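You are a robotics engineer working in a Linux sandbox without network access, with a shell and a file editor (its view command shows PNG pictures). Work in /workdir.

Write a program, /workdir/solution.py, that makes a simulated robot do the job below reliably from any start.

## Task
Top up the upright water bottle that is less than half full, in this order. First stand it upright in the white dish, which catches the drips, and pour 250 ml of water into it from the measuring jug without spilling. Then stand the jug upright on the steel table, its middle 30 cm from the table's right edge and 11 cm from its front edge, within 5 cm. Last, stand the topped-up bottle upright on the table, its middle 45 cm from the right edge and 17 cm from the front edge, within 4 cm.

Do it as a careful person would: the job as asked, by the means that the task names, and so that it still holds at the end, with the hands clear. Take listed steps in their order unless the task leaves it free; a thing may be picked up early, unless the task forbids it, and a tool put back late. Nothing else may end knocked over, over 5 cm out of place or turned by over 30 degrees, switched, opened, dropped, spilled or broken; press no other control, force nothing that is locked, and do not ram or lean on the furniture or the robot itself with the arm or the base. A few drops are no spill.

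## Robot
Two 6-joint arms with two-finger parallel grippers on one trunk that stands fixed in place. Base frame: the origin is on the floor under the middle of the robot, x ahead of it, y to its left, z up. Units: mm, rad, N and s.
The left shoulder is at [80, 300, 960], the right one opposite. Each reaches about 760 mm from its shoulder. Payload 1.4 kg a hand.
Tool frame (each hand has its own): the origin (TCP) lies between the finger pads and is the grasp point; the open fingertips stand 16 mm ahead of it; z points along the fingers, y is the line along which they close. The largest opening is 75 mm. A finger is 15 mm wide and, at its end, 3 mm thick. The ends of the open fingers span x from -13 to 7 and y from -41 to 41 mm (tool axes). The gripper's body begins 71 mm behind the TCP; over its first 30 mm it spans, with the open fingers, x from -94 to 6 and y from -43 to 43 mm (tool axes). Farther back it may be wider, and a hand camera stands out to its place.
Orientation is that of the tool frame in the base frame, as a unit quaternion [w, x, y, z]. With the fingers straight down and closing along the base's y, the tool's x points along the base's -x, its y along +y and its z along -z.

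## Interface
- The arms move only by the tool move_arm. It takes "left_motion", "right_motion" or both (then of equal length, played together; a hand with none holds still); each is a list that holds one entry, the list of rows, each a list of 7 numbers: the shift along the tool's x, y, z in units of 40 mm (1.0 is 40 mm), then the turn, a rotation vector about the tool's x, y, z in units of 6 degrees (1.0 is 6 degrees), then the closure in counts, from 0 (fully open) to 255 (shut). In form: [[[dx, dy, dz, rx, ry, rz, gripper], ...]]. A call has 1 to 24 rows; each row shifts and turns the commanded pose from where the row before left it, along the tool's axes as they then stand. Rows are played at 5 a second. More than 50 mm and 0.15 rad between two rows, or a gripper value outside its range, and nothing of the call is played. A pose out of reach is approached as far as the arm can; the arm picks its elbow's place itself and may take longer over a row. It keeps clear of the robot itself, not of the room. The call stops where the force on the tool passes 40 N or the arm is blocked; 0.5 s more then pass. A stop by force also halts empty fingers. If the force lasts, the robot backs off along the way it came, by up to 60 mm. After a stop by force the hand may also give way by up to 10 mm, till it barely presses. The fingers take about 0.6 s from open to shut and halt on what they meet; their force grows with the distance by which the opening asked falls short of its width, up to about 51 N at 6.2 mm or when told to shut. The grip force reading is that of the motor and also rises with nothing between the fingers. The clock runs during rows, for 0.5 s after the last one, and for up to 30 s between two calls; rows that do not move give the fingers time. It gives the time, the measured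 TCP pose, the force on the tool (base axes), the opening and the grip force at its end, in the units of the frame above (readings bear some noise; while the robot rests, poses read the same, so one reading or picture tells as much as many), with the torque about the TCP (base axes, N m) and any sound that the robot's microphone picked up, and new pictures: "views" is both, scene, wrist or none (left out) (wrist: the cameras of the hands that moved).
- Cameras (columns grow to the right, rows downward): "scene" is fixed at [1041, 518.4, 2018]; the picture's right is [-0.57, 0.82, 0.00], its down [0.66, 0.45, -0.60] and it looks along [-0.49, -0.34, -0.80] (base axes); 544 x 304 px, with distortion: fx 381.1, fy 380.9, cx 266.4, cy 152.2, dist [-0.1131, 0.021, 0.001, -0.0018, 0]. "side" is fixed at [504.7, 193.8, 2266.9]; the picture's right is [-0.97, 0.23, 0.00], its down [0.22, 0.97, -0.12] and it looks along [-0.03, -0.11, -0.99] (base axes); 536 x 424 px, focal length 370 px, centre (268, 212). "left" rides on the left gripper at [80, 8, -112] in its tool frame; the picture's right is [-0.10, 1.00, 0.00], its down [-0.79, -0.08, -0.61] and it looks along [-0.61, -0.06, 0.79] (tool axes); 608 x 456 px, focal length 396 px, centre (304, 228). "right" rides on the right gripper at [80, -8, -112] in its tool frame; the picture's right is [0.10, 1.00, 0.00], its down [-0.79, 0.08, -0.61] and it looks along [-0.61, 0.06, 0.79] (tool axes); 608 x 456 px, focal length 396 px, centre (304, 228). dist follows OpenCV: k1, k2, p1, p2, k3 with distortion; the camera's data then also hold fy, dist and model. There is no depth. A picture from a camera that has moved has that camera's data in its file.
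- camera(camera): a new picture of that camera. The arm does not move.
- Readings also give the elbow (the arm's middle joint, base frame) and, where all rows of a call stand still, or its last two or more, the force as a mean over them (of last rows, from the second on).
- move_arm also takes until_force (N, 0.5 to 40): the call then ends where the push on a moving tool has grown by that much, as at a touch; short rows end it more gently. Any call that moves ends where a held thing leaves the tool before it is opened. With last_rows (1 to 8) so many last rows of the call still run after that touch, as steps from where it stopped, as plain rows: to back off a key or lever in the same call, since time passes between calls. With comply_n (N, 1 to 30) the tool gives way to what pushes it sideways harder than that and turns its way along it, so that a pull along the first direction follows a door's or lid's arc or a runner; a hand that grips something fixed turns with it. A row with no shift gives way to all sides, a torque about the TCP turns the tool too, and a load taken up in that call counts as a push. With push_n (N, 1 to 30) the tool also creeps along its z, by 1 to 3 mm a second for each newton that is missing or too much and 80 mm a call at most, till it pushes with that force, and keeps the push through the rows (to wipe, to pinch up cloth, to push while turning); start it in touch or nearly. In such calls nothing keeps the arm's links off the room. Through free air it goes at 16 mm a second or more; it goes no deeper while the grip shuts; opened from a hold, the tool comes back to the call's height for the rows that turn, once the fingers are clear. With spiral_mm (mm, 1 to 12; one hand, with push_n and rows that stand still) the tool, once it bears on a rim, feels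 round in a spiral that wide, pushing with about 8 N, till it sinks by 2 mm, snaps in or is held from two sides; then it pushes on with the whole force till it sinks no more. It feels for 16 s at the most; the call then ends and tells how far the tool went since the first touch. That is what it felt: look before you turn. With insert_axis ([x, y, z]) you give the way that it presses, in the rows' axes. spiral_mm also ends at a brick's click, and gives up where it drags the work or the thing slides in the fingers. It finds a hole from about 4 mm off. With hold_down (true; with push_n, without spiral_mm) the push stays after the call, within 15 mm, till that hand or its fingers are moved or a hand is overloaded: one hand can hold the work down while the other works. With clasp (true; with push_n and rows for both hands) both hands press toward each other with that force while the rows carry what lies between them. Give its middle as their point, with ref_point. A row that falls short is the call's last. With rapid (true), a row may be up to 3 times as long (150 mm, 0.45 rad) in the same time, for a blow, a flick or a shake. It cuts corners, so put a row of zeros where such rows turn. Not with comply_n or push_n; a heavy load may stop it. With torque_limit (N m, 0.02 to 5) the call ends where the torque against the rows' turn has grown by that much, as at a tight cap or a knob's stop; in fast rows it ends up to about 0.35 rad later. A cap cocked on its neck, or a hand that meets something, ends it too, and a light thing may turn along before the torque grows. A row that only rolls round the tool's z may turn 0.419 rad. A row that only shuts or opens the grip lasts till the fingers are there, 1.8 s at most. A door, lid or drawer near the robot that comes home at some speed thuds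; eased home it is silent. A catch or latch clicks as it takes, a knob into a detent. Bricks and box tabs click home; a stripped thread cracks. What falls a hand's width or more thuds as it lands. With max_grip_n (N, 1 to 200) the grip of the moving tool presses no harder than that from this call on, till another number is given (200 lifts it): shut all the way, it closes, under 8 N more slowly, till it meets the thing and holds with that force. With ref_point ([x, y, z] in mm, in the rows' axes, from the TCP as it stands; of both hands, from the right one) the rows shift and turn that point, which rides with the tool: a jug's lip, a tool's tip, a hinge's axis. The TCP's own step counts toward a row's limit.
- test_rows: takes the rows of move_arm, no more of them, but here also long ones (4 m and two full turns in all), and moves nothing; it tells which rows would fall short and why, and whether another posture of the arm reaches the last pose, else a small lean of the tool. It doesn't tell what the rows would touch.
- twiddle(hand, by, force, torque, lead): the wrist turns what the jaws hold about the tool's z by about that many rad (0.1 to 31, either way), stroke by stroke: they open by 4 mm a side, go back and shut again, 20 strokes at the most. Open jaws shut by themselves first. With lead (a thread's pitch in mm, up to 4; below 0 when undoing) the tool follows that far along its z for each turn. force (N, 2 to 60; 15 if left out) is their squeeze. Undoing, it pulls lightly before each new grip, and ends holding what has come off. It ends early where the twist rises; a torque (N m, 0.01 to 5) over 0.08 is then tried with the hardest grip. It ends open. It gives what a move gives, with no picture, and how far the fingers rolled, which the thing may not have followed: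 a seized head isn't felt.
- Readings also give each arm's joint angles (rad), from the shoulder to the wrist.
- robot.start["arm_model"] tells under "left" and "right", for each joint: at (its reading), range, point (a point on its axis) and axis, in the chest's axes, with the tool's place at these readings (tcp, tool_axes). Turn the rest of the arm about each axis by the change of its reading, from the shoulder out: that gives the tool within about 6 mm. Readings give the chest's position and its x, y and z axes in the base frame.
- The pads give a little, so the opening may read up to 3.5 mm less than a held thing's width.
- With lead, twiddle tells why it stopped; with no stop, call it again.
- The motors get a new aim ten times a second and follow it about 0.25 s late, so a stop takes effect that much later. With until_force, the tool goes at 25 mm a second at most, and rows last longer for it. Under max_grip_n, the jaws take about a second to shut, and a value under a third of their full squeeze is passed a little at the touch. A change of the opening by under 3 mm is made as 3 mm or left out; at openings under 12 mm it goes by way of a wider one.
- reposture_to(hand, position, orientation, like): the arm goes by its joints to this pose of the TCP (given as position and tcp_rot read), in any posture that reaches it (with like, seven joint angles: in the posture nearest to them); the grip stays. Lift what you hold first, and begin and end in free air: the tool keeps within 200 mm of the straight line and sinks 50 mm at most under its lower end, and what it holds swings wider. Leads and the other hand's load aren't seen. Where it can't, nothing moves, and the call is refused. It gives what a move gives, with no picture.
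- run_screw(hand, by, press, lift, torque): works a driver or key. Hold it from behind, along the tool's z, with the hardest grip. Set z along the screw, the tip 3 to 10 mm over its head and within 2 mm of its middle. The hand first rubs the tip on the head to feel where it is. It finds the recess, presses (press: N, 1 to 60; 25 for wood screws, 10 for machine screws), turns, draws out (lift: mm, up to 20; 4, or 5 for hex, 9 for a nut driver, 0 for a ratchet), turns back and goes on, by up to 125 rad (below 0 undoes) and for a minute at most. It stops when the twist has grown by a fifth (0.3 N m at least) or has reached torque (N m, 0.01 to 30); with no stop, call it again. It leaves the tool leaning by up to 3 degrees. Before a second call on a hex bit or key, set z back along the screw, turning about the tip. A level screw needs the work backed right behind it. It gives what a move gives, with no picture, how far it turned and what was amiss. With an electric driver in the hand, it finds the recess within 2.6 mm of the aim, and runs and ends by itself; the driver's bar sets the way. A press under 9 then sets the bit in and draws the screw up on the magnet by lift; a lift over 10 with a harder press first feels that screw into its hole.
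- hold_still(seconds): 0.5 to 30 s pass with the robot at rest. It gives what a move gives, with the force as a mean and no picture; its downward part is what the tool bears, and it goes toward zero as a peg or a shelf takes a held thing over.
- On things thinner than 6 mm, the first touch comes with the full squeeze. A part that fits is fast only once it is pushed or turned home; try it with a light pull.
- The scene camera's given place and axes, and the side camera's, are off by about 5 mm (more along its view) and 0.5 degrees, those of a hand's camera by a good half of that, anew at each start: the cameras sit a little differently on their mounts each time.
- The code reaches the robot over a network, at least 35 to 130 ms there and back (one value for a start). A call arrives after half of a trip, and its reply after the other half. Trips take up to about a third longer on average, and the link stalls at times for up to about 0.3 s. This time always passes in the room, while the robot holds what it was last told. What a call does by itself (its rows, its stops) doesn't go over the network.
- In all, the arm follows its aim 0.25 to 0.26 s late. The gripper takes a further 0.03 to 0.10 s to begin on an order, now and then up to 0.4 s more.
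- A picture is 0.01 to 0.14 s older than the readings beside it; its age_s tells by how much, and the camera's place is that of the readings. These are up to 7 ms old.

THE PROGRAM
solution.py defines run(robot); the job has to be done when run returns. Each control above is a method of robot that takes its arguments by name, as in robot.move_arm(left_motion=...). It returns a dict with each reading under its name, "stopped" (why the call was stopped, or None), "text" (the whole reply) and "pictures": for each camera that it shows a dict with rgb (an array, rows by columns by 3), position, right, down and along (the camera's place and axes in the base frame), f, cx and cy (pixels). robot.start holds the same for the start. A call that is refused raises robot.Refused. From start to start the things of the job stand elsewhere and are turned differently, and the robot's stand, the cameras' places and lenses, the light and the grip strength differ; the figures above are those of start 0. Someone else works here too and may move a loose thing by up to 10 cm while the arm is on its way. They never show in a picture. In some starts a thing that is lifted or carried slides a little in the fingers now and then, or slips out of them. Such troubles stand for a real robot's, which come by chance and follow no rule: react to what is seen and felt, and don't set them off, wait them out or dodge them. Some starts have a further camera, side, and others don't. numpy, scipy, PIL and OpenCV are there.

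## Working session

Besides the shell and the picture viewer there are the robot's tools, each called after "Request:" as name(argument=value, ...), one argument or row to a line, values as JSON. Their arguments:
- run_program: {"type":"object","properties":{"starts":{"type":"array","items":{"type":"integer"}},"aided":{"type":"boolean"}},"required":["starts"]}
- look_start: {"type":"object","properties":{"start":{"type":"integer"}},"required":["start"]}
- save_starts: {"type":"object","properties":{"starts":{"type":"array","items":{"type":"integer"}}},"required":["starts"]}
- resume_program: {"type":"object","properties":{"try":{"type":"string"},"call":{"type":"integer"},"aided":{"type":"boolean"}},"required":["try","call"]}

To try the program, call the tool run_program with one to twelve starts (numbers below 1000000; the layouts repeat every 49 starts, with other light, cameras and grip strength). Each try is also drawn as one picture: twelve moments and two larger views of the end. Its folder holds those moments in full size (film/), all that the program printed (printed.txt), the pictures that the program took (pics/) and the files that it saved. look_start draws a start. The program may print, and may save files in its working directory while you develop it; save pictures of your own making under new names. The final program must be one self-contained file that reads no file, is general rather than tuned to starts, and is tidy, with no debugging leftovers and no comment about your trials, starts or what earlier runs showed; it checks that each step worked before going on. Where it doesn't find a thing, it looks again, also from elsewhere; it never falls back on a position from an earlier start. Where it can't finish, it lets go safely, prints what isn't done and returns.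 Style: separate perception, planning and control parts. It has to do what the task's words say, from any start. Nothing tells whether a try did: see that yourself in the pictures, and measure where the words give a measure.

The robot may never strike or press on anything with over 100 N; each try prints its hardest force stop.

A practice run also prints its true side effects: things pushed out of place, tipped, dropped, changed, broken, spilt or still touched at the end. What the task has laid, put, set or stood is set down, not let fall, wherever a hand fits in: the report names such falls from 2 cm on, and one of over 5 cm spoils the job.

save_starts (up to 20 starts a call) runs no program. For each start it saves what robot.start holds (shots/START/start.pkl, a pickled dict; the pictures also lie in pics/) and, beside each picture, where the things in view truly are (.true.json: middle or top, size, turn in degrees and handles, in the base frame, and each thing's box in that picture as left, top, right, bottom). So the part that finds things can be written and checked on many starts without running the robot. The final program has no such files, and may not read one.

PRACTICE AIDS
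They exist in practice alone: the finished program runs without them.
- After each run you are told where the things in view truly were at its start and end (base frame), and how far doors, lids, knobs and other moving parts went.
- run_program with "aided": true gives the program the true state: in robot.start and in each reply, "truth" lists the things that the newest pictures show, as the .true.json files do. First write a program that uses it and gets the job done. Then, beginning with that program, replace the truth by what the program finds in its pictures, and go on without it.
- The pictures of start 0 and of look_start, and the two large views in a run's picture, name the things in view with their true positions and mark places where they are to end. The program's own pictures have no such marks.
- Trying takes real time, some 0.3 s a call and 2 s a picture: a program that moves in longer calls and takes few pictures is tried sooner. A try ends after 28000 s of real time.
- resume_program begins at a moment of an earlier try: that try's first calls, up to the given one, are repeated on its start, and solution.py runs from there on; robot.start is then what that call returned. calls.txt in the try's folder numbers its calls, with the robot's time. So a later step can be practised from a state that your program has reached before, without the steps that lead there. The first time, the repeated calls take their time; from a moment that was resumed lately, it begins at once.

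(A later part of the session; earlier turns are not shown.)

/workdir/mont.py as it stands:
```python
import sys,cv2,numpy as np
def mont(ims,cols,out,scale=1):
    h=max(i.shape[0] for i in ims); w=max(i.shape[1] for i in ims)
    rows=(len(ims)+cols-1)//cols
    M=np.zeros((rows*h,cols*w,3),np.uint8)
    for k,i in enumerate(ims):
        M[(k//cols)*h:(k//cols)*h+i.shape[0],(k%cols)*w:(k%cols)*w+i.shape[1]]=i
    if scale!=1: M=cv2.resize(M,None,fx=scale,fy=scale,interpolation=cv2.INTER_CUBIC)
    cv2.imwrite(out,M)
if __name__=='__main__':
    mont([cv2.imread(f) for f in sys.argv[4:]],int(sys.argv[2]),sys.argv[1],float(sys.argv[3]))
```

```bash
cd /workdir; ls; ls src runs
```

```text
cal1.pkl
cal1.py
cal2.py
cal3.py
cal4.py
cal5.pkl
cal5.py
cal6.py
cal7.py
ctl0.py
ctl1.py
ctl2.py
dev.py
ex1.py
ex2.py
ex3.py
ex4.py
ex5.py
ex6.py
ex7.py
kin.py
mock.py
mont.py
old
par.pkl
pics
runs
shots
solution.py
src
start0
summ.py
t1.py
t2.py
t3.py
t4.py
t5.py
t6.py
t7.py
t8.py
t9.py
v
wd.py
runs:
003_start3
004_start3
005_start14
006_start14
007_start0
007_start10
007_start34
007_start5
008_start0
008_start10
008_start34
008_start5
009_start14
010_start14
011_start14
012_start14
013_start14
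014_start14
015_start14

src:
00_head.py
10_geometry.py
20_shapes.py
30_edges.py
```

```bash
cd /workdir; cat src/00_head.py src/10_geometry.py src/20_shapes.py
```

```text
from collections import namedtuple

import cv2
import numpy as np
from scipy.spatial.transform import Rotation

HANDS = ("left", "right")

# ======================================================================================
# Geometry
# ======================================================================================

rad = np.radians
UP = np.array([0.0, 0.0, 1.0])


def norm(v):
    return np.linalg.norm(v, axis=-1)


def unit(v):
    v = np.asarray(v, float)
    return v / (norm(v)[..., None] + 1e-12)


def wrap(angle):
    return (angle + np.pi) % (2 * np.pi) - np.pi


def heading(angle):
    return np.array([np.cos(angle), np.sin(angle), 0.0])


def bearing(v):
    return np.arctan2(v[1], v[0])


def rotation(vector):
    return cv2.Rodrigues(np.asarray(vector, float))[0]


def rotation_vector(matrix):
    return Rotation.from_matrix(matrix).as_rotvec()


def nearest_rotation(matrix):
    u, _, vt = np.linalg.svd(matrix)
    return u @ vt


def pose(position=(0, 0, 0), axes=np.eye(3)):
    result = np.eye(4)
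    result[:3, :3], result[:3, 3] = axes, position
    return result


def inverse(frame):
    return pose(-frame[:3, :3].T @ frame[:3, 3], frame[:3, :3].T)


def apply(frame, points):
    return np.asarray(points, float) @ frame[:3, :3].T + frame[:3, 3]


def shifted(frame, shift):
    return pose(frame[:3, 3] + shift, frame[:3, :3])


def nudged(frame, step):
    """The frame after a shift (3 numbers) and a turn (3 numbers) along its own axes."""
    return frame @ pose(step[:3], rotation(step[3:]))


def step_between(a, b):
    """The step for which nudged(a, step) is b."""
    change = inverse(a) @ b
    return np.r_[change[:3, 3], rotation_vector(change[:3, :3])]


def blend(a, b, share):
    return nudged(a, step_between(a, b) * share)


def standing(x, y, z, yaw=0.0):
    return pose((x, y, z), rotation(UP * yaw))


def yaw_of(frame):
    return bearing(frame[:3, 0])


def tilt_of(frame):
    return np.arccos(np.clip(frame[2, 2], -1, 1))


def tool_pose(position, azimuth, pitch):
    """A tool that points toward the azimuth, dips by the pitch and closes level."""
    z = heading(azimuth) * np.cos(pitch) - UP * np.sin(pitch)
    y = heading(azimuth + np.pi / 2)
    return pose(position, np.c_[np.cross(y, z), y, z])


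# ======================================================================================
# Perception: the shapes of the things (mm; origin in the middle of the foot, z up)
# ======================================================================================

EDGE, BRIGHT, BLUE, RIDGE, TEAL = range(5)  # how a contour shows in a picture


def circle(radius, height, count):
    """Points of a level circle, with their outward directions."""
    angles = np.arange(count) * 2 * np.pi / count
    outward = np.c_[np.cos(angles), np.sin(angles), np.zeros(count)]
    return outward * radius + UP * height, outward


def resampled(line, spacing):
    """Evenly spaced points of a polyline, with its directions there."""
    line = np.asarray(line, float)
    length = np.r_[0, np.cumsum(norm(np.diff(line, axis=0)))]
    at = np.linspace(0, length[-1], int(length[-1] / spacing) + 2)
    points = np.stack([np.interp(at, length, column) for column in line.T], 1)
    return points, unit(np.gradient(points, axis=0))


def labelled(points, normals, kind, part):
    """Contour points: places, outward normals across the line of sight, kinds and parts."""
    return points, normals, np.full(len(points), kind), np.full(len(points), part)


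def curve_contour(eye, points, directions, outward, kind, part):
    normals = unit(np.cross(points - eye, directions))
    normals *= np.where((normals * outward).sum(1) < 0, -1, 1)[:, None]
    return labelled(points, normals, kind, part)


def ring_contour(eye, radius, height, count, kind, part):
    points, outward = circle(radius, height, count)
    return curve_contour(eye, points, np.cross(UP, outward), outward, kind, part)


def joined(*contours):
    return [np.concatenate(column) for column in zip(*contours)]


def chosen(contour, keep):
    return [column[keep] for column in contour]


class Solid:
    """A body of revolution, given by (radius, height) pairs from the foot up."""

    def __init__(self, profile, spacing):
        self.profile = np.array(profile, float)
        self.radius, self.height = self.profile.max(0)
        self.samples, directions = resampled(self.profile, spacing)
        self.slopes = -directions[:, 0] / np.maximum(directions[:, 1], 1e-3)

    def covers(self, eye, points, margin=-0.4, in_front=False):
        """Whether the lines of sight to the points pass through the body."""
        rays = points - eye
        radii, heights = self.samples.T
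        rise = np.where(np.abs(rays[:, 2:]) < 1e-6, 1e-6, rays[:, 2:])
        nearest = -(rays[:, :2] @ eye[:2])[:, None] / (rays[:, :2] ** 2).sum(1, keepdims=True)
        level = eye[2] + nearest * rise
        reach = np.c_[(heights - eye[2]) / rise, nearest]
        limits = np.c_[np.broadcast_to(radii, (len(rays), len(radii))),
                       np.interp(level, heights, radii, left=-99, right=-99)]
        inside = (norm(eye[:2] + reach[..., None] * rays[:, None, :2]) < limits + margin) & (reach > 0)
        return (inside & (reach < 1) if in_front else inside).any(1)

    def silhouette(self, eye, kind, part):
        radii, heights = self.samples.T
        cosine = (radii - self.slopes * (eye[2] - heights)) / max(norm(eye[:2]), 1e-3)
        keep = np.tile(np.abs(cosine) < 1, 2)
        half = np.arccos(np.clip(cosine, -1, 1))
        angles = bearing(eye) + np.r_[half, -half]
        outward = np.c_[np.cos(angles), np.sin(angles)]
        points = np.c_[outward * np.tile(radii, 2)[:, None], np.tile(heights, 2)][keep]
        normals = unit(np.c_[outward, np.tile(self.slopes, 2)])[keep]
        return labelled(points, normals, kind, part)

    def outer(self, eye, *contours):
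        """Those contour points that stand against the background."""
        contour = joined(*contours)
        return chosen(contour, ~self.covers(eye, contour[0]))


class Dish(Solid):
    RIM, FLOOR = 61.2, 4.0

    def __init__(self):
        super().__init__([(50.7, 0), (58.5, 38)], 5)

    def contours(self, eye):
        return joined(ring_contour(eye, self.RIM, 40, 64, BRIGHT, 0),
                      self.outer(eye, self.silhouette(eye, EDGE, 1), ring_contour(eye, 50.7, 0, 28, EDGE, 2)))


class Bottle(Solid):
    MOUTH = np.array([0.0, 0.0, 232.5])

    def __init__(self):
        super().__init__([(28.3, 1.5), (31.7, 6.5), (31.9, 48), (31.6, 86), (31.2, 98), (29.6, 110),
                          (27.6, 122), (25.4, 134), (26.5, 146), (29.1, 158), (31.4, 170), (31.3, 182),
                          (28.5, 192), (22.5, 200), (17.6, 206), (12.2, 211), (12.9, 220), (12.6, 232)], 4)

    def contours(self, eye):
        return self.outer(eye, self.silhouette(eye, BLUE, 0), ring_contour(eye, 28.3, 1.2, 36, BLUE, 1),
                          ring_contour(eye, 12.6, 232.5, 32, BLUE, 2))


class Jug(Solid):
    """x points to the spout; the handle's bar stands on the other side."""
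    LIP = np.array([70.3, 0.0, 144.8])
    MIDDLE = np.array([-14.7, 0.0, 0.0])

    def __init__(self, z0=122, power=1.2):
        super().__init__([(50.6, 1.7), (59.9, 139.3)], 7)
        angles = np.linspace(-np.pi, np.pi, 361)
        outward = np.c_[np.cos(angles), np.sin(angles), 0 * angles]
        spout = 11.6 * np.exp(-np.abs(angles / 0.3) ** 1.93)
        self.rim = resampled(outward * (58.6 + spout)[:, None] + UP * 144.8, 4.5)
        heights = np.r_[8:112:7, 112:143:3][:, None]
        radii = 50.5 + 0.0675 * heights + spout * np.clip((heights - z0) / (144.8 - z0), 0, 1) ** power
        self.wall = outward * radii[..., None] + UP * heights[..., None]
        self.wall_normals = unit(np.cross(np.gradient(self.wall, axis=1), np.gradient(self.wall, axis=0)))
        self.bar = resampled([(-60, 0, 129.6), (-84.5, 0, 131), (-93, 0, 127.4), (-96.4, 0, 119), (-93, 0, 32)], 5)

    def contours(self, eye):
        points, directions = self.rim
        rim = curve_contour(eye, points, directions, points * (1, 1, 0), RIDGE, 0)
        facing = (self.wall_normals * (self.wall - eye)).sum(-1)
        grazed = np.nonzero(facing[:, 1:] * facing[:, :-1] < 0)
        wall = labelled(self.wall[grazed], self.wall_normals[grazed], EDGE, 1)
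        body = self.outer(eye, wall, ring_contour(eye, 50.6, 1.7, 48, EDGE, 2))
        points, directions = self.bar
        across = unit(np.cross(points - eye, directions))
        axes = np.array([5.6, 11.3, 5.6])
        reach = axes ** 2 * across / norm(axes * across)[:, None]
        bar = joined(labelled(points + reach, across, EDGE, 3), labelled(points - reach, -across, EDGE, 3))
        return joined(rim, body, chosen(bar, ~self.covers(eye, bar[0], 1, in_front=True)))


DISH, BOTTLE, JUG = Dish(), Bottle(), Jug()


class Line:
    """A straight edge through the origin."""

    def __init__(self, start, end, kind=EDGE):
        self.points, self.directions = resampled([start, end], 10)
        self.kind = kind

    def contours(self, eye):
        return curve_contour(eye, self.points, self.directions, np.cross(self.directions, UP), self.kind, 0)
```

```bash
cd /workdir; cat src/30_edges.py; cat dev.py
```

```text
# ======================================================================================
# Perception: pictures, and the fit of a shape's contours to their edges
# ======================================================================================

# The own gripper in the left hand's picture, wide open and shut (the right one is mirrored).
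FINGERS_OPEN = np.array([
    [(197, 188), (158, 238), (36, 350), (25, 378), (100, 456), (207, 456), (208, 205)],
    [(403, 170), (447, 218), (557, 303), (603, 380), (560, 456), (432, 456), (397, 200)]])
FINGERS_SHUT = np.array([
    [(299, 178), (275, 228), (197, 335), (186, 362), (170, 456), (315, 456), (305, 195)],
    [(305, 178), (335, 226), (418, 318), (440, 372), (520, 456), (315, 456), (300, 195)]])
RACK = np.array([(110, 424), (305, 418), (305, 366), (590, 348), (560, 456), (110, 456)])
RACK_SHUT = np.array([(90, 412), (175, 378), (450, 356), (525, 395), (525, 456), (90, 456)])


class Picture:
    """One camera picture with its lens, the pixels not hidden by the hand, and its edges."""

    def __init__(self, name, data, opening=75.0):
        self.name = name
        self.frame = pose(data["position"], nearest_rotation(
            np.c_[data["right"], data["down"], data["along"]]))
        self.focal = np.array([data["f"], data.get("fy", data["f"])])
        self.centre = np.array([data["cx"], data["cy"]]) - 0.5
        self.distortion = data.get("dist")
        self.rgb = np.asarray(data["rgb"])
        self.log = np.log(cv2.GaussianBlur(self.rgb.astype(np.float32), (0, 0), 0.8) + 20)
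        self.clear = self._clear_pixels(opening)
        self._maps = {}

    def _clear_pixels(self, opening):
        hidden = np.zeros(self.rgb.shape[:2], np.uint8)
        if self.name in HANDS:
            share = np.clip(opening / 75, 0, 1)
            parts = [*(FINGERS_OPEN * share + FINGERS_SHUT * (1 - share)),
                     RACK * share + RACK_SHUT * (1 - share)]
            for part in parts:
                cv2.fillPoly(hidden, [np.int32(part * np.array(hidden.shape[::-1]) / (608, 456))], 1)
            hidden = np.ascontiguousarray(hidden[:, ::-1]) if self.name == "right" else hidden
            hidden = cv2.dilate(hidden, cv2.getStructuringElement(cv2.MORPH_ELLIPSE, (27, 27)))
        hidden[:3], hidden[-3:], hidden[:, :3], hidden[:, -3:] = 1, 1, 1, 1
        return hidden == 0

    def pixels(self, points):
        """Where points, given in the camera's frame, show."""
        xy = points[..., :2] / np.maximum(points[..., 2:], 1.0)
        if self.distortion is not None:
            k1, k2, p1, p2, k3 = self.distortion
            x, y = xy[..., 0], xy[..., 1]
            r2 = np.minimum(x * x + y * y, 1.5)
            scale = 1 + r2 * (k1 + r2 * (k2 + r2 * k3))
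            xy = np.stack([x * scale + 2 * p1 * x * y + p2 * (r2 + 2 * x * x),
                           y * scale + 2 * p2 * x * y + p1 * (r2 + 2 * y * y)], -1)
        return xy * self.focal + self.centre

    def lookup(self, image, pixels):
        """The nearest pixel's value; the border's for what lies outside."""
        rows, columns = self.clear.shape
        return image[..., np.clip(np.rint(pixels[..., 1]), 0, rows - 1).astype(int),
                     np.clip(np.rint(pixels[..., 0]), 0, columns - 1).astype(int)]

    def sees(self, points):
        return (points[..., 2] > 30) & self.lookup(self.clear, self.pixels(points))

    def sample(self, pixels):
        """Log colours at sub-pixel places (an array of rows by columns by 2)."""
        pixels = np.ascontiguousarray(np.clip(pixels, -9999, 9999), np.float32)
        return cv2.remap(self.log, pixels, None, cv2.INTER_LINEAR, borderMode=cv2.BORDER_REPLICATE)

    def strength(self, kinds, pixels, normals, offsets):
        """Evidence (0 to 1) for each contour point at each offset along its outward normal."""
        along = normals[:, ::-1] * (1, -1)
        line = pixels[:, None] + offsets[:, None] * normals[:, None]

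        def band(across):
            places = line + across * normals[:, None]
            return [self.sample(places + side * along[:, None]) for side in (-2, 0, 2)]

        def mean(across):
            return sum(band(across)) / 3

        before, middle, after = band(0)
        middle = (before + middle + after) / 3
        return edge_evidence(kinds[:, None], mean(-1) - mean(1), (after - before) / 2,
                             middle - mean(-2.5), middle - mean(2.5))

    def coarse_map(self, kind, sector):
        """Evidence near each pixel for a contour whose normal lies in one of 16 sectors."""
        sector %= 16 if kind in (BRIGHT, BLUE) else 8
        if (kind, sector) not in self._maps:
            normal = heading(sector * np.pi / 8)[:2]
            along = normal[::-1] * (1, -1)

            def moved(image, by):
                return cv2.warpAffine(image, np.c_[np.eye(2), -by], image.shape[1::-1],
                                      borderMode=cv2.BORDER_REPLICATE)

            before, after = moved(self.log, -2 * along), moved(self.log, 2 * along)
            mean = (before + self.log + after) / 3
            sides = [mean - moved(mean, side * normal) for side in (-2.5, 2.5)] if kind >= RIDGE else [0, 0]
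            evidence = edge_evidence(kind, moved(mean, -normal) - moved(mean, normal),
                                     (after - before) / 2, *sides)
            evidence = cv2.GaussianBlur(cv2.dilate(evidence, np.ones((3, 3))), (0, 0), 1.2)
            evidence -= 0.7 * cv2.blur(evidence, (21, 21))
            self._maps[kind, sector] = np.where(self.clear, evidence, 0.04).astype(np.float16)
        return self._maps[kind, sector]


def edge_evidence(kinds, fall, drift, over_inside, over_outside):
    """Rates colour changes across (fall) and along (drift) a contour, by the contour's kind."""
    def size(change):
        return np.sqrt(np.einsum("...c,...c->...", change, change) / 3)

    def light(change):
        return (change[..., 0] + change[..., 1] + change[..., 2]) / 3

    def teal(change):
        return 2 * change[..., 0] - (change[..., 1] + change[..., 2]) * 0.7

    rules = {
        EDGE: lambda: size(fall) / 0.05,
        BRIGHT: lambda: light(fall) / 0.10,
        BLUE: lambda: np.maximum(fall[..., 2] - fall[..., 0], 0) / 0.14 + size(fall) / 0.16,
        RIDGE: lambda: np.minimum(light(over_inside), light(over_outside)) / 0.035,
        TEAL: lambda: -(0.3 * teal(over_inside) + 0.7 * teal(over_outside)) / 0.06,
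    }
    value = sum((kinds == kind) * rules[kind]() for kind in np.unique(kinds).tolist())
    value = np.maximum(value - size(drift) / 0.12, 0).astype(np.float32)
    return value / (1 + value)


class Outline:
    """The visible contour points of a shape in a picture, and how they move with its pose."""

    def __init__(self, picture, shape, frame, blockers=()):
        """frame is the shape's pose in the camera's frame; blockers are (solid, pose) there."""
        points, normals, kinds, parts = shape.contours(inverse(frame)[:3, 3])
        seen = apply(frame, points)
        keep = picture.sees(seen)
        for solid, its_frame in blockers:
            back = inverse(its_frame)
            keep &= ~solid.covers(back[:3, 3], apply(back, seen), margin=3, in_front=True)
        self.share = keep.mean() if len(keep) else 0.0
        self.points, self.kinds, self.parts, seen = points[keep], kinds[keep], parts[keep], seen[keep]
        self.pixels = picture.pixels(seen)
        self.normals = unit((normals[keep] @ frame[:3, :3].T)[:, :2])
        axes = np.broadcast_to(np.eye(3), (len(seen), 3, 3))
        motion = np.concatenate([axes, np.cross(axes, self.points[:, None])], 1) @ frame[:3, :3].T
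        steps = np.array([0.1, 0.1, 0.1, 1e-3, 1e-3, 1e-3])[:, None]
        self.flow = (picture.pixels(seen[:, None] + motion * steps) - self.pixels[:, None]) / steps

    def coarse_scores(self, picture, steps):
        """How well the contours meet edges after each of these small steps of the pose."""
        pixels = self.pixels + np.einsum("hk,nkc->hnc", steps, self.flow)
        sectors = np.rint(np.arctan2(self.normals[:, 1], self.normals[:, 0]) * 8 / np.pi).astype(int) % 16
        total = np.zeros(len(steps))
        for kind, sector in set(zip(self.kinds.tolist(), sectors.tolist())):
            group = (self.kinds == kind) & (sectors == sector)
            total += picture.lookup(picture.coarse_map(kind, sector), pixels[:, group]).sum(1, dtype=float)
        return total / max(len(self.pixels), 1)

    def matches(self, picture, reach):
        """For each point: the offset (pixels) to the best edge within reach, and its evidence."""
        offsets = np.arange(-reach - 0.5, reach + 0.6, 0.5)
        evidence = picture.strength(self.kinds, self.pixels, self.normals, offsets)
        inner = evidence[:, 1:-1]
        peaks = inner * (inner >= evidence[:, :-2]) * (inner >= evidence[:, 2:])
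        best = 1 + np.argmax(peaks * np.exp(-0.5 * (offsets[1:-1] / reach) ** 2), 1)
        low, top, high = (evidence[np.arange(len(best)), best + k] for k in (-1, 0, 1))
        fine = np.clip(0.25 * (high - low) / np.maximum(2 * top - low - high, 1e-6), -0.25, 0.25)
        return offsets[best] + fine, peaks[np.arange(len(best)), best - 1]


Fit = namedtuple("Fit", "frame information pull score share surprise")
Fit.__doc__ = """A shape's fitted pose in the camera's frame. information and pull are the normal
equations of the edges alone, for a step from the expected pose; surprise is that step's size
in standard deviations."""


def refine_fit(picture, shape, expected, spread, step, blockers=(), reaches=(4, 3, 2, 1.5, 1.5)):
    """Draws a shape's contours onto the nearest edges, beginning a step off the expected pose."""
    prior = np.linalg.inv(spread)
    for reach in reaches:
        outline = Outline(picture, shape, nudged(expected, step), blockers)
        if len(outline.pixels) < 12:
            return None
        offsets, evidence = outline.matches(picture, reach)
        rows = np.einsum("nkc,nc->nk", outline.flow, outline.normals)
        change = np.zeros(6)
        for _ in range(4):
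            closeness = 1 / (1 + ((offsets - rows @ change) / (0.5 * reach)) ** 2) ** 2
            weights = evidence ** 2 * closeness * min(1.0, 100 / len(rows)) / 0.8 ** 2
            information = rows.T @ (rows * weights[:, None])
            pull = rows.T @ (weights * (offsets + rows @ step))
            change = np.linalg.solve(information + prior, pull) - step
        step = step + change
    beside = picture.strength(outline.kinds, outline.pixels, outline.normals, np.array([-8., -5., 5., 8.]))
    score = np.mean(evidence * np.sqrt(closeness)) - 0.7 * np.mean(beside)
    return Fit(nudged(expected, step), information, pull, score, outline.share, np.sqrt(step @ prior @ step))


def fit_shape(picture, shape, expected, spread, blockers=(), tries=4):
    """The best fit of a shape near its expected pose (with covariance spread), or None."""
    outline = Outline(picture, shape, expected, blockers)
    if len(outline.pixels) < 12:
        return None
    rng = np.random.default_rng(0)
    root = np.linalg.cholesky(spread)
    gain = np.einsum("nkc,kj->jnc", outline.flow, root).reshape(6, -1) / np.sqrt(len(outline.pixels))
    axes, sizes, _ = np.linalg.svd(gain, full_matrices=False)
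    root = root @ axes

    def rate(draws):
        return outline.coarse_scores(picture, draws @ root.T) - 0.004 * (draws ** 2).sum(-1)

    draws = np.r_[np.zeros((1, 6)), rng.normal(size=(int(np.clip(np.prod(1 + sizes[:3]) * 3, 100, 5000)), 6))]
    draws[:, :3] *= 1.3
    scores, seeds = rate(draws), []
    for _ in range(tries):
        best = draws[np.argmax(scores)]
        scores[norm((draws - best) * sizes) < 6] = -9
        for width in (3.0, 2.0, 1.5, 1.0):
            near = best + np.r_[np.zeros((1, 6)), rng.normal(size=(80, 6)) * np.minimum(width / (sizes + 1e-9), 0.7)]
            best = near[np.argmax(rate(near))]
        if all(norm((best - seed) * sizes) > 1.5 for seed in seeds):
            seeds.append(best)
        if scores.max() == -9:
            break
    fits = [refine_fit(picture, shape, expected, spread, root @ seed, blockers) for seed in seeds]
    return max(filter(None, fits), key=lambda fit: fit.score - 0.004 * fit.surprise ** 2, default=None)


import json,glob,pickle,os,sys,time
from mont import mont
for _f in sorted(glob.glob('/workdir/src/*.py')): exec(compile(open(_f).read(),_f,'exec'))
np.set_printoptions(precision=2,suppress=True,linewidth=170)
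def load(p,name=None,opening=75):
    p=p.replace('.png','');d=json.load(open(p+'.json')); d['rgb']=cv2.imread(p+'.png')[:,:,::-1].copy()
    P=Picture(name or d.get('h') or p.split('_')[-1],d,opening);P.d=d;return P
COL=[(0,0,255),(0,255,0),(0,255,255),(255,0,255),(255,255,0)]
def draw(P,uvs,s=1,crop=None,txt='',r=3):
    im=P.rgb[:,:,::-1].copy(); o=np.zeros(2)
    if crop is not None: im=im[crop[1]:crop[1]+crop[3],crop[0]:crop[0]+crop[2]]; o=np.array(crop[:2])
    im=cv2.resize(im,None,fx=s,fy=s,interpolation=cv2.INTER_CUBIC)
    for k,uv in enumerate(uvs):
        for u in uv:
            if np.all(np.abs(u)<5000): cv2.circle(im,tuple(int(x) for x in np.round(((u-o+.5)*s-.5)*4)),r,COL[k%5],-1,cv2.LINE_AA,2)
    cv2.putText(im,txt,(5,im.shape[0]-8),0,.55,(255,255,255),1,cv2.LINE_AA)
    return im
def truths(s):
    T={}
    for f in glob.glob(f'/workdir/shots/{s%49}/pics/*.true.json'):
        for th in json.load(open(f))['things']: T[th['name']]=th
    j=T['measuring jug'];y=rad(j['yaw']+180);c=np.array(j['centre'])+14.7*heading(y)
    if 'filling table apron' in T: a=np.array(T['filling table apron']['top'][:2])
    else: a=np.array(T['pump switch']['centre'][:2])+[-49,639]
    return dict(jug=standing(c[0],c[1],890,y),bottle=standing(*T['part-filled water bottle']['centre'][:2],890),dish=standing(*T['dish']['top'][:2],890),table=standing(a[0]-110,a[1]-650,890))
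def adj(T):
    R=T[:3,:3];p=T[:3,3];S=np.array([[0,-p[2],p[1]],[p[2],0,-p[0]],[-p[1],p[0],0]]);return np.block([[R,S@R],[np.zeros((3,3)),R]])
```

```bash
cd /workdir; cat wd.py kin.py ctl0.py ctl1.py ctl2.py; cat ex5.py
```

```text
import signal
def _timeout(*_): raise SystemExit('watchdog')
signal.signal(signal.SIGALRM,_timeout); signal.alarm(900)
import numpy as np
from scipy.spatial.transform import Rotation as Rot
def rotv(v):
    v=np.asarray(v,float); a=np.linalg.norm(v)
    if a<1e-12: return np.eye(3)
    x,y,z=v/a; K=np.array([[0,-z,y],[z,0,-x],[-y,x,0]])
    return np.eye(3)+np.sin(a)*K+(1-np.cos(a))*K@K
def logr(R): return Rot.from_matrix(R).as_rotvec()
def pose(R,p):
    T=np.eye(4);T[:3,:3]=R;T[:3,3]=p;return T
IDX=[0,1,3,4,5,6]
class Kin:
    def __init__(s,m,chest=(0,0,960)):
        s.q0=np.array(m['at'])[IDX]; s.lim=np.array(m['range'])[IDX]
        s.pt=np.array(m['point'])[IDX]+chest; a=np.array(m['axis'])[IDX]; s.ax=a/np.linalg.norm(a,axis=1)[:,None]
        U,_,V=np.linalg.svd(np.array(m['tool_axes']).T); s.R0=U@V; s.p0=np.array(m['tcp'])+chest
    def fk(s,q,full=False):
        R=np.eye(3);t=np.zeros(3);P=[];A=[]
        for i in range(6):
            P.append(R@s.pt[i]+t);A.append(R@s.ax[i])
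            Ri=rotv(s.ax[i]*(q[i]-s.q0[i])); t=t+R@(s.pt[i]-Ri@s.pt[i]); R=R@Ri
        T=pose(R@s.R0,R@s.p0+t)
        return (T,np.array(P),np.array(A)) if full else T
    def ik(s,T,q,it=60,margin=0.0):
        q=np.array(q,float)
        for k in range(it):
            F,P,A=s.fk(q,True)
            e=np.r_[T[:3,3]-F[:3,3],200*logr(T[:3,:3]@F[:3,:3].T)]
            if np.linalg.norm(e)<0.05: break
            J=np.vstack([np.cross(A,F[:3,3]-P).T,200*A.T])
            dq=np.linalg.solve(J.T@J+25*np.eye(6),J.T@e)
            dq*=min(1,0.4/np.abs(dq).max())
            q=np.clip(q+dq,s.lim[:,0]+margin,s.lim[:,1]-margin)
        return q,np.linalg.norm(e)
import json, cv2
np.set_printoptions(precision=2,suppress=True,linewidth=160)
def qpose(p,q): return pose(Rot.from_quat([q[1],q[2],q[3],q[0]]).as_matrix(),np.array(p,float))
def unit(v): v=np.asarray(v,float); return v/np.linalg.norm(v)
def inv(T): return np.linalg.inv(T)
CAM={'left':pose(np.array([[-.1,1,0],[-.79,-.08,-.61],[-.61,-.06,.79]]).T,[80,8,-112]),'right':pose(np.array([[.1,1,0],[-.79,.08,-.61],[-.61,.06,.79]]).T,[80,-8,-112])}
for h in CAM:
    U,_,V=np.linalg.svd(CAM[h][:3,:3]); CAM[h][:3,:3]=U@V
class Arm:
    def __init__(s,robot,h):
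        s.r=robot;s.h=h;s.k=Kin(robot.start['arm_model'][h]) if 'arm_model' in robot.start else None;s.take(robot.start);s.cmd=s.T.copy();s.g=0
    def take(s,r):
        s.last=r
        s.T=qpose(r[s.h+'_position'],r[s.h+'_tcp_rot']);s.q=np.array(r[s.h+'_joint angles'])[IDX]
        s.F=np.array(r[s.h+'_force']);s.w=r[s.h+'_gripper_width']
    def path(s,Ts,g=None,**kw):
        if g is not None: s.g=g
        rows=[];c=s.cmd
        for T in Ts:
            D=inv(c)@T; rows.append([*(D[:3,3]/40),*(logr(D[:3,:3])/np.radians(6)),s.g]);c=T
        for i in range(0,len(rows),24):
            r=s.r.move_arm(**{s.h+'_motion':[[[float(x) for x in w] for w in rows[i:i+24]]]},**kw)
            s.take(r)
            if r['stopped']: print('STOPPED',r['stopped']); s.cmd=s.T.copy(); return r
        s.cmd=c
        return r
    def line(s,T,g=None,v=35,w=0.12,**kw):
        A=s.cmd;d=T[:3,3]-A[:3,3];r=logr(A[:3,:3].T@T[:3,:3])
        n=max(1,int(np.ceil(max(np.linalg.norm(d)/v,np.linalg.norm(r)/w))))
        return s.path([pose(A[:3,:3]@rotv(r*i/n),A[:3,3]+d*i/n) for i in range(1,n+1)],g,**kw)
    def joint(s,q,**kw):
        q0,_=s.k.ik(s.cmd,s.q); n=1
        while True:
            Ts=[s.k.fk(q0+(q-q0)*i/n) for i in range(n+1)]
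            if all(np.linalg.norm(a[:3,3]-b[:3,3])<40 and np.linalg.norm(logr(a[:3,:3].T@b[:3,:3]))<0.13 for a,b in zip(Ts,Ts[1:])): break
            n+=1
        return s.path(Ts[1:],**kw)
    def err(s,tag=''):
        print(tag,s.h,'clock',s.last['clock'],'cmd',s.cmd[:3,3],'err',s.T[:3,3]-s.cmd[:3,3],'rot',np.degrees(logr(s.T[:3,:3]@s.cmd[:3,:3].T)),'q',s.q,'F',s.F,'w',s.w)
    def lookpose(s,c,t,prefer=0):
        a=unit(np.array(t,float)-c);best=None
        r0=unit(np.cross([0,0,1],a)) if abs(a[2])<.99 else np.array([0,1.,0])
        for roll in np.radians(np.arange(-180,180,15)):
            r=rotv(a*roll)@r0; T=pose(np.c_[r,np.cross(a,r),a],c)@inv(CAM[s.h])
            q,e=s.k.ik(T,[0,0.3,1.6,0,1.57,0],margin=0.08)
            low=min((T@[x,y,z,1])[2] for x,y,z in [(0,40,16),(0,-40,16),(-94,43,-71),(-94,-43,-71),(105,0,-112),(-44,0,-200)])
            if e<1 and low>930:
                c_=abs((roll-prefer+np.pi)%(2*np.pi)-np.pi)
                if best is None or c_<best[0]: best=(c_,T,q)
        return best
def truth(r,name):
    return [t for t in (r['truth']['things'] if isinstance(r['truth'],dict) else r['truth']) if t['name']==name][0]
LOG=[]
def Rz(a): return rotv([0,0,a])
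def Ry(a): return rotv([0,a,0])
def tool(p,az,pitch):
    z=np.array([np.cos(az)*np.cos(pitch),np.sin(az)*np.cos(pitch),-np.sin(pitch)]);y=unit(np.cross([0,0,1],z))
    return pose(np.c_[np.cross(y,z),y,z],p)
def sh(T,v): T=T.copy();T[:3,3]+=v;return T
def tr(v): return pose(np.eye(3),v)
B,J='part-filled water bottle','measuring jug'
rad=np.radians
K=np.array([80,80,80,10,10,10.])
class SArm(Arm):
    def __init__(s,robot,h):
        super().__init__(robot,h); s.goal=s.T.copy(); s.qg=s.k.ik(s.T,s.q)[0]; s.bias=np.zeros(6); s.W=0; s.com=np.zeros(3); s.qc=s.qg.copy()
    def sag(s,q,W):
        T,P,A=s.k.fk(q,True); c=(T@np.r_[s.com,1])[:3]
        return np.cross(A,c-P)[:,2]*W/1000/K
    def go(s,qs,g=None,W=None,**kw):
        W0=s.W; s.W=s.W if W is None else W; Ts=[]
        for i,q in enumerate(qs):
            qc=q+s.sag(q,W0+(s.W-W0)*(i+1)/len(qs))+s.bias
            n=1
            while True:
                X=[s.k.fk(s.qc+(qc-s.qc)*j/n) for j in range(n+1)]
                if all(np.linalg.norm(a[:3,3]-b[:3,3])<45 and np.linalg.norm(logr(a[:3,:3].T@b[:3,:3]))<0.14 for a,b in zip(X,X[1:])): break
                n+=1
            Ts+=X[1:]; s.qc=qc
        s.qg=np.array(qs[-1]); s.goal=s.k.fk(s.qg)
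        r=s.path(Ts,g,**kw)
        LOG.append(dict(h=s.h,qc=s.qc.tolist(),q=s.q.tolist(),qg=s.qg.tolist(),T=s.T.tolist(),F=s.F.tolist(),M=r[s.h+'_ft_torque'],W=s.W,clock=r['clock'],truth=r.get('truth'),w=s.w))
        json.dump(LOG,open('log.json','w'))
        return r
    def lin(s,T,g=None,v=25,w=0.1,**kw):
        A=s.goal;d=T[:3,3]-A[:3,3];r=logr(A[:3,:3].T@T[:3,:3])
        n=max(1,int(np.ceil(max(np.linalg.norm(d)/v,np.linalg.norm(r)/w))))
        return s.poses([pose(A[:3,:3]@rotv(r*i/n),A[:3,3]+d*i/n) for i in range(1,n+1)],g,**kw)
    def poses(s,Ts,g=None,**kw):
        q=s.qg;qs=[]
        for T in Ts:
            q,e=s.k.ik(T,q);qs.append(q)
            if e>2: print('IK FAIL',e,q)
        return s.go(qs,g,**kw)
    def to(s,T,g=None,**kw):
        q,e=s.k.ik(T,[0,.5,1.3,.3,1.57,0])
        if e>2: print('IK FAIL',e,q)
        return s.go([q],g,**kw)
    def fix(s,n=1,**kw):
        for i in range(n):
            s.bias+=0.8*(s.qg-s.k.ik(s.T,s.q)[0]); r=s.go([s.qg]*2,**(kw if i==n-1 else {}))
        return r
    def wait(s,n,g=None,**kw): return s.go([s.qg]*n,g,**kw)
    def err(s,tag=''):
        print(tag,s.h[0],s.last['clock'],'goal',s.goal[:3,3].round(),'err',(s.T[:3,3]-s.goal[:3,3]).round(1),np.degrees(logr(s.T[:3,:3]@s.goal[:3,:3].T)).round(1),'q',s.q,'bias',np.degrees(s.bias).round(1),'F',s.F,'w',s.w)
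def tt(r,n):
    try: t=truth(r,n); return {k:t[k] for k in ('centre','yaw','tilt','handles','foot_top_z') if k in t}
    except IndexError: return None
import pickle
class RArm(SArm):
    def go(s,qs,g=None,W=None,views=None,**kw):
        for q in qs:
            s.qc=q+s.sag(q,s.W)+s.bias;C=s.k.fk(s.qc)
            r=s.r.reposture_to(hand=s.h,position=C[:3,3].tolist(),orientation=np.roll(Rot.from_matrix(C[:3,:3]).as_quat(),1).tolist(),like=np.insert(s.qc,2,0).tolist());s.take(r);s.cmd=C
            if r['stopped']: print('STOP',r['stopped'])
            s.qg=np.array(q); s.goal=s.k.fk(s.qg)
            LOG.append(dict(h=s.h,qc=s.qc.tolist(),q=s.q.tolist(),qg=s.qg.tolist(),T=s.T.tolist(),F=s.F.tolist(),M=r[s.h+'_ft_torque'],W=s.W,clock=r['clock'],truth=r.get('truth'),w=s.w))
        json.dump(LOG,open('log.json','w'))
        return r
    def fix(s,n=1,gain=.6):
        for i in range(n):
            s.bias+=gain*(s.qg-s.k.ik(s.T,s.q)[0]); r=s.go([s.qg])
        return r
def campose(c,t,px,up):
    a=unit(np.array(t,float)-c);r=unit(np.cross(a,[0,0,1]));W=np.c_[r,np.cross(a,r),a]
    d=unit([(px[0]-304)/396,(px[1]-228)/396,1]);u=np.array([np.cos(up),np.sin(up),0]);r2=unit(np.cross(d,u));Cc=np.c_[r2,np.cross(d,r2),d]
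    return pose(W@Cc.T,c)
def run(robot):
    S=pickle.load(open('/workdir/shots/14/start.pkl','rb'))
    st=pickle.load(open('/workdir/runs/006_start14/state.pkl','rb'))
    r0=robot.start;robot.start=S
    L,R=SArm(robot,'left'),RArm(robot,'right');robot.start=r0
    L.__dict__.update(st[0]);R.__dict__.update(st[1]);Gr,az,b=st[2:]
    c=np.array([b[0],b[1],1140])+250*np.array([np.cos(rad(170)),np.sin(rad(170)),0])
    L.to(campose(c,[b[0],b[1],1050],(290,125),rad(180))@inv(CAM['left']),views='wrist');L.err('look')
    M=np.array([[-.33,-.94,-.09],[.84,-.34,.43],[-.44,.06,.9]]);U,_,V=np.linalg.svd(M);J0=pose(U@V,[594-2,-146+2,1048+5])
    Gr=inv(J0)@R.T
    LIP=np.array([70.3,0,145])
    def jug(lip,az,th):
        M=Rz(az)@Ry(th); return pose(M,lip-M@LIP)
    az=rad(108);u=np.array([np.cos(az),np.sin(az),0])
    lip=np.array([b[0],b[1],1128+18])-4*u
    r=R.lin(jug(lip,az,rad(35))@Gr,v=10,w=.03);R.fix(2);R.err('35');print(tt(r,J))
    r=robot.camera(camera='left');print(r.keys(),r['text'])
    for th in range(37,68,2):
        r=R.go([R.k.ik(jug(lip,az,rad(th-1))@Gr,R.qg)[0]]);R.bias+=.5*(R.qg-R.q)
        r=R.go([R.k.ik(jug(lip,az,rad(th))@Gr,R.qg)[0]]);
        r2=robot.camera(camera='left');r['truth']=r2['truth'];print(th,r['clock'],apply_(R.T@inv(Gr),LIP)-lip,tt(r,J)['tilt'],tt(r,B)['centre'],R.F,[l for l in r['text'].split('\n') if 'sound' in l or 'hear' in l]);R.bias+=.5*(R.qg-R.q)
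    r=R.poses([jug(lip,az,rad(66-i*4))@Gr for i in range(1,8)]);robot.camera(camera='left')
def apply_(T,p): return T[:3,:3]@p+T[:3,3]
```

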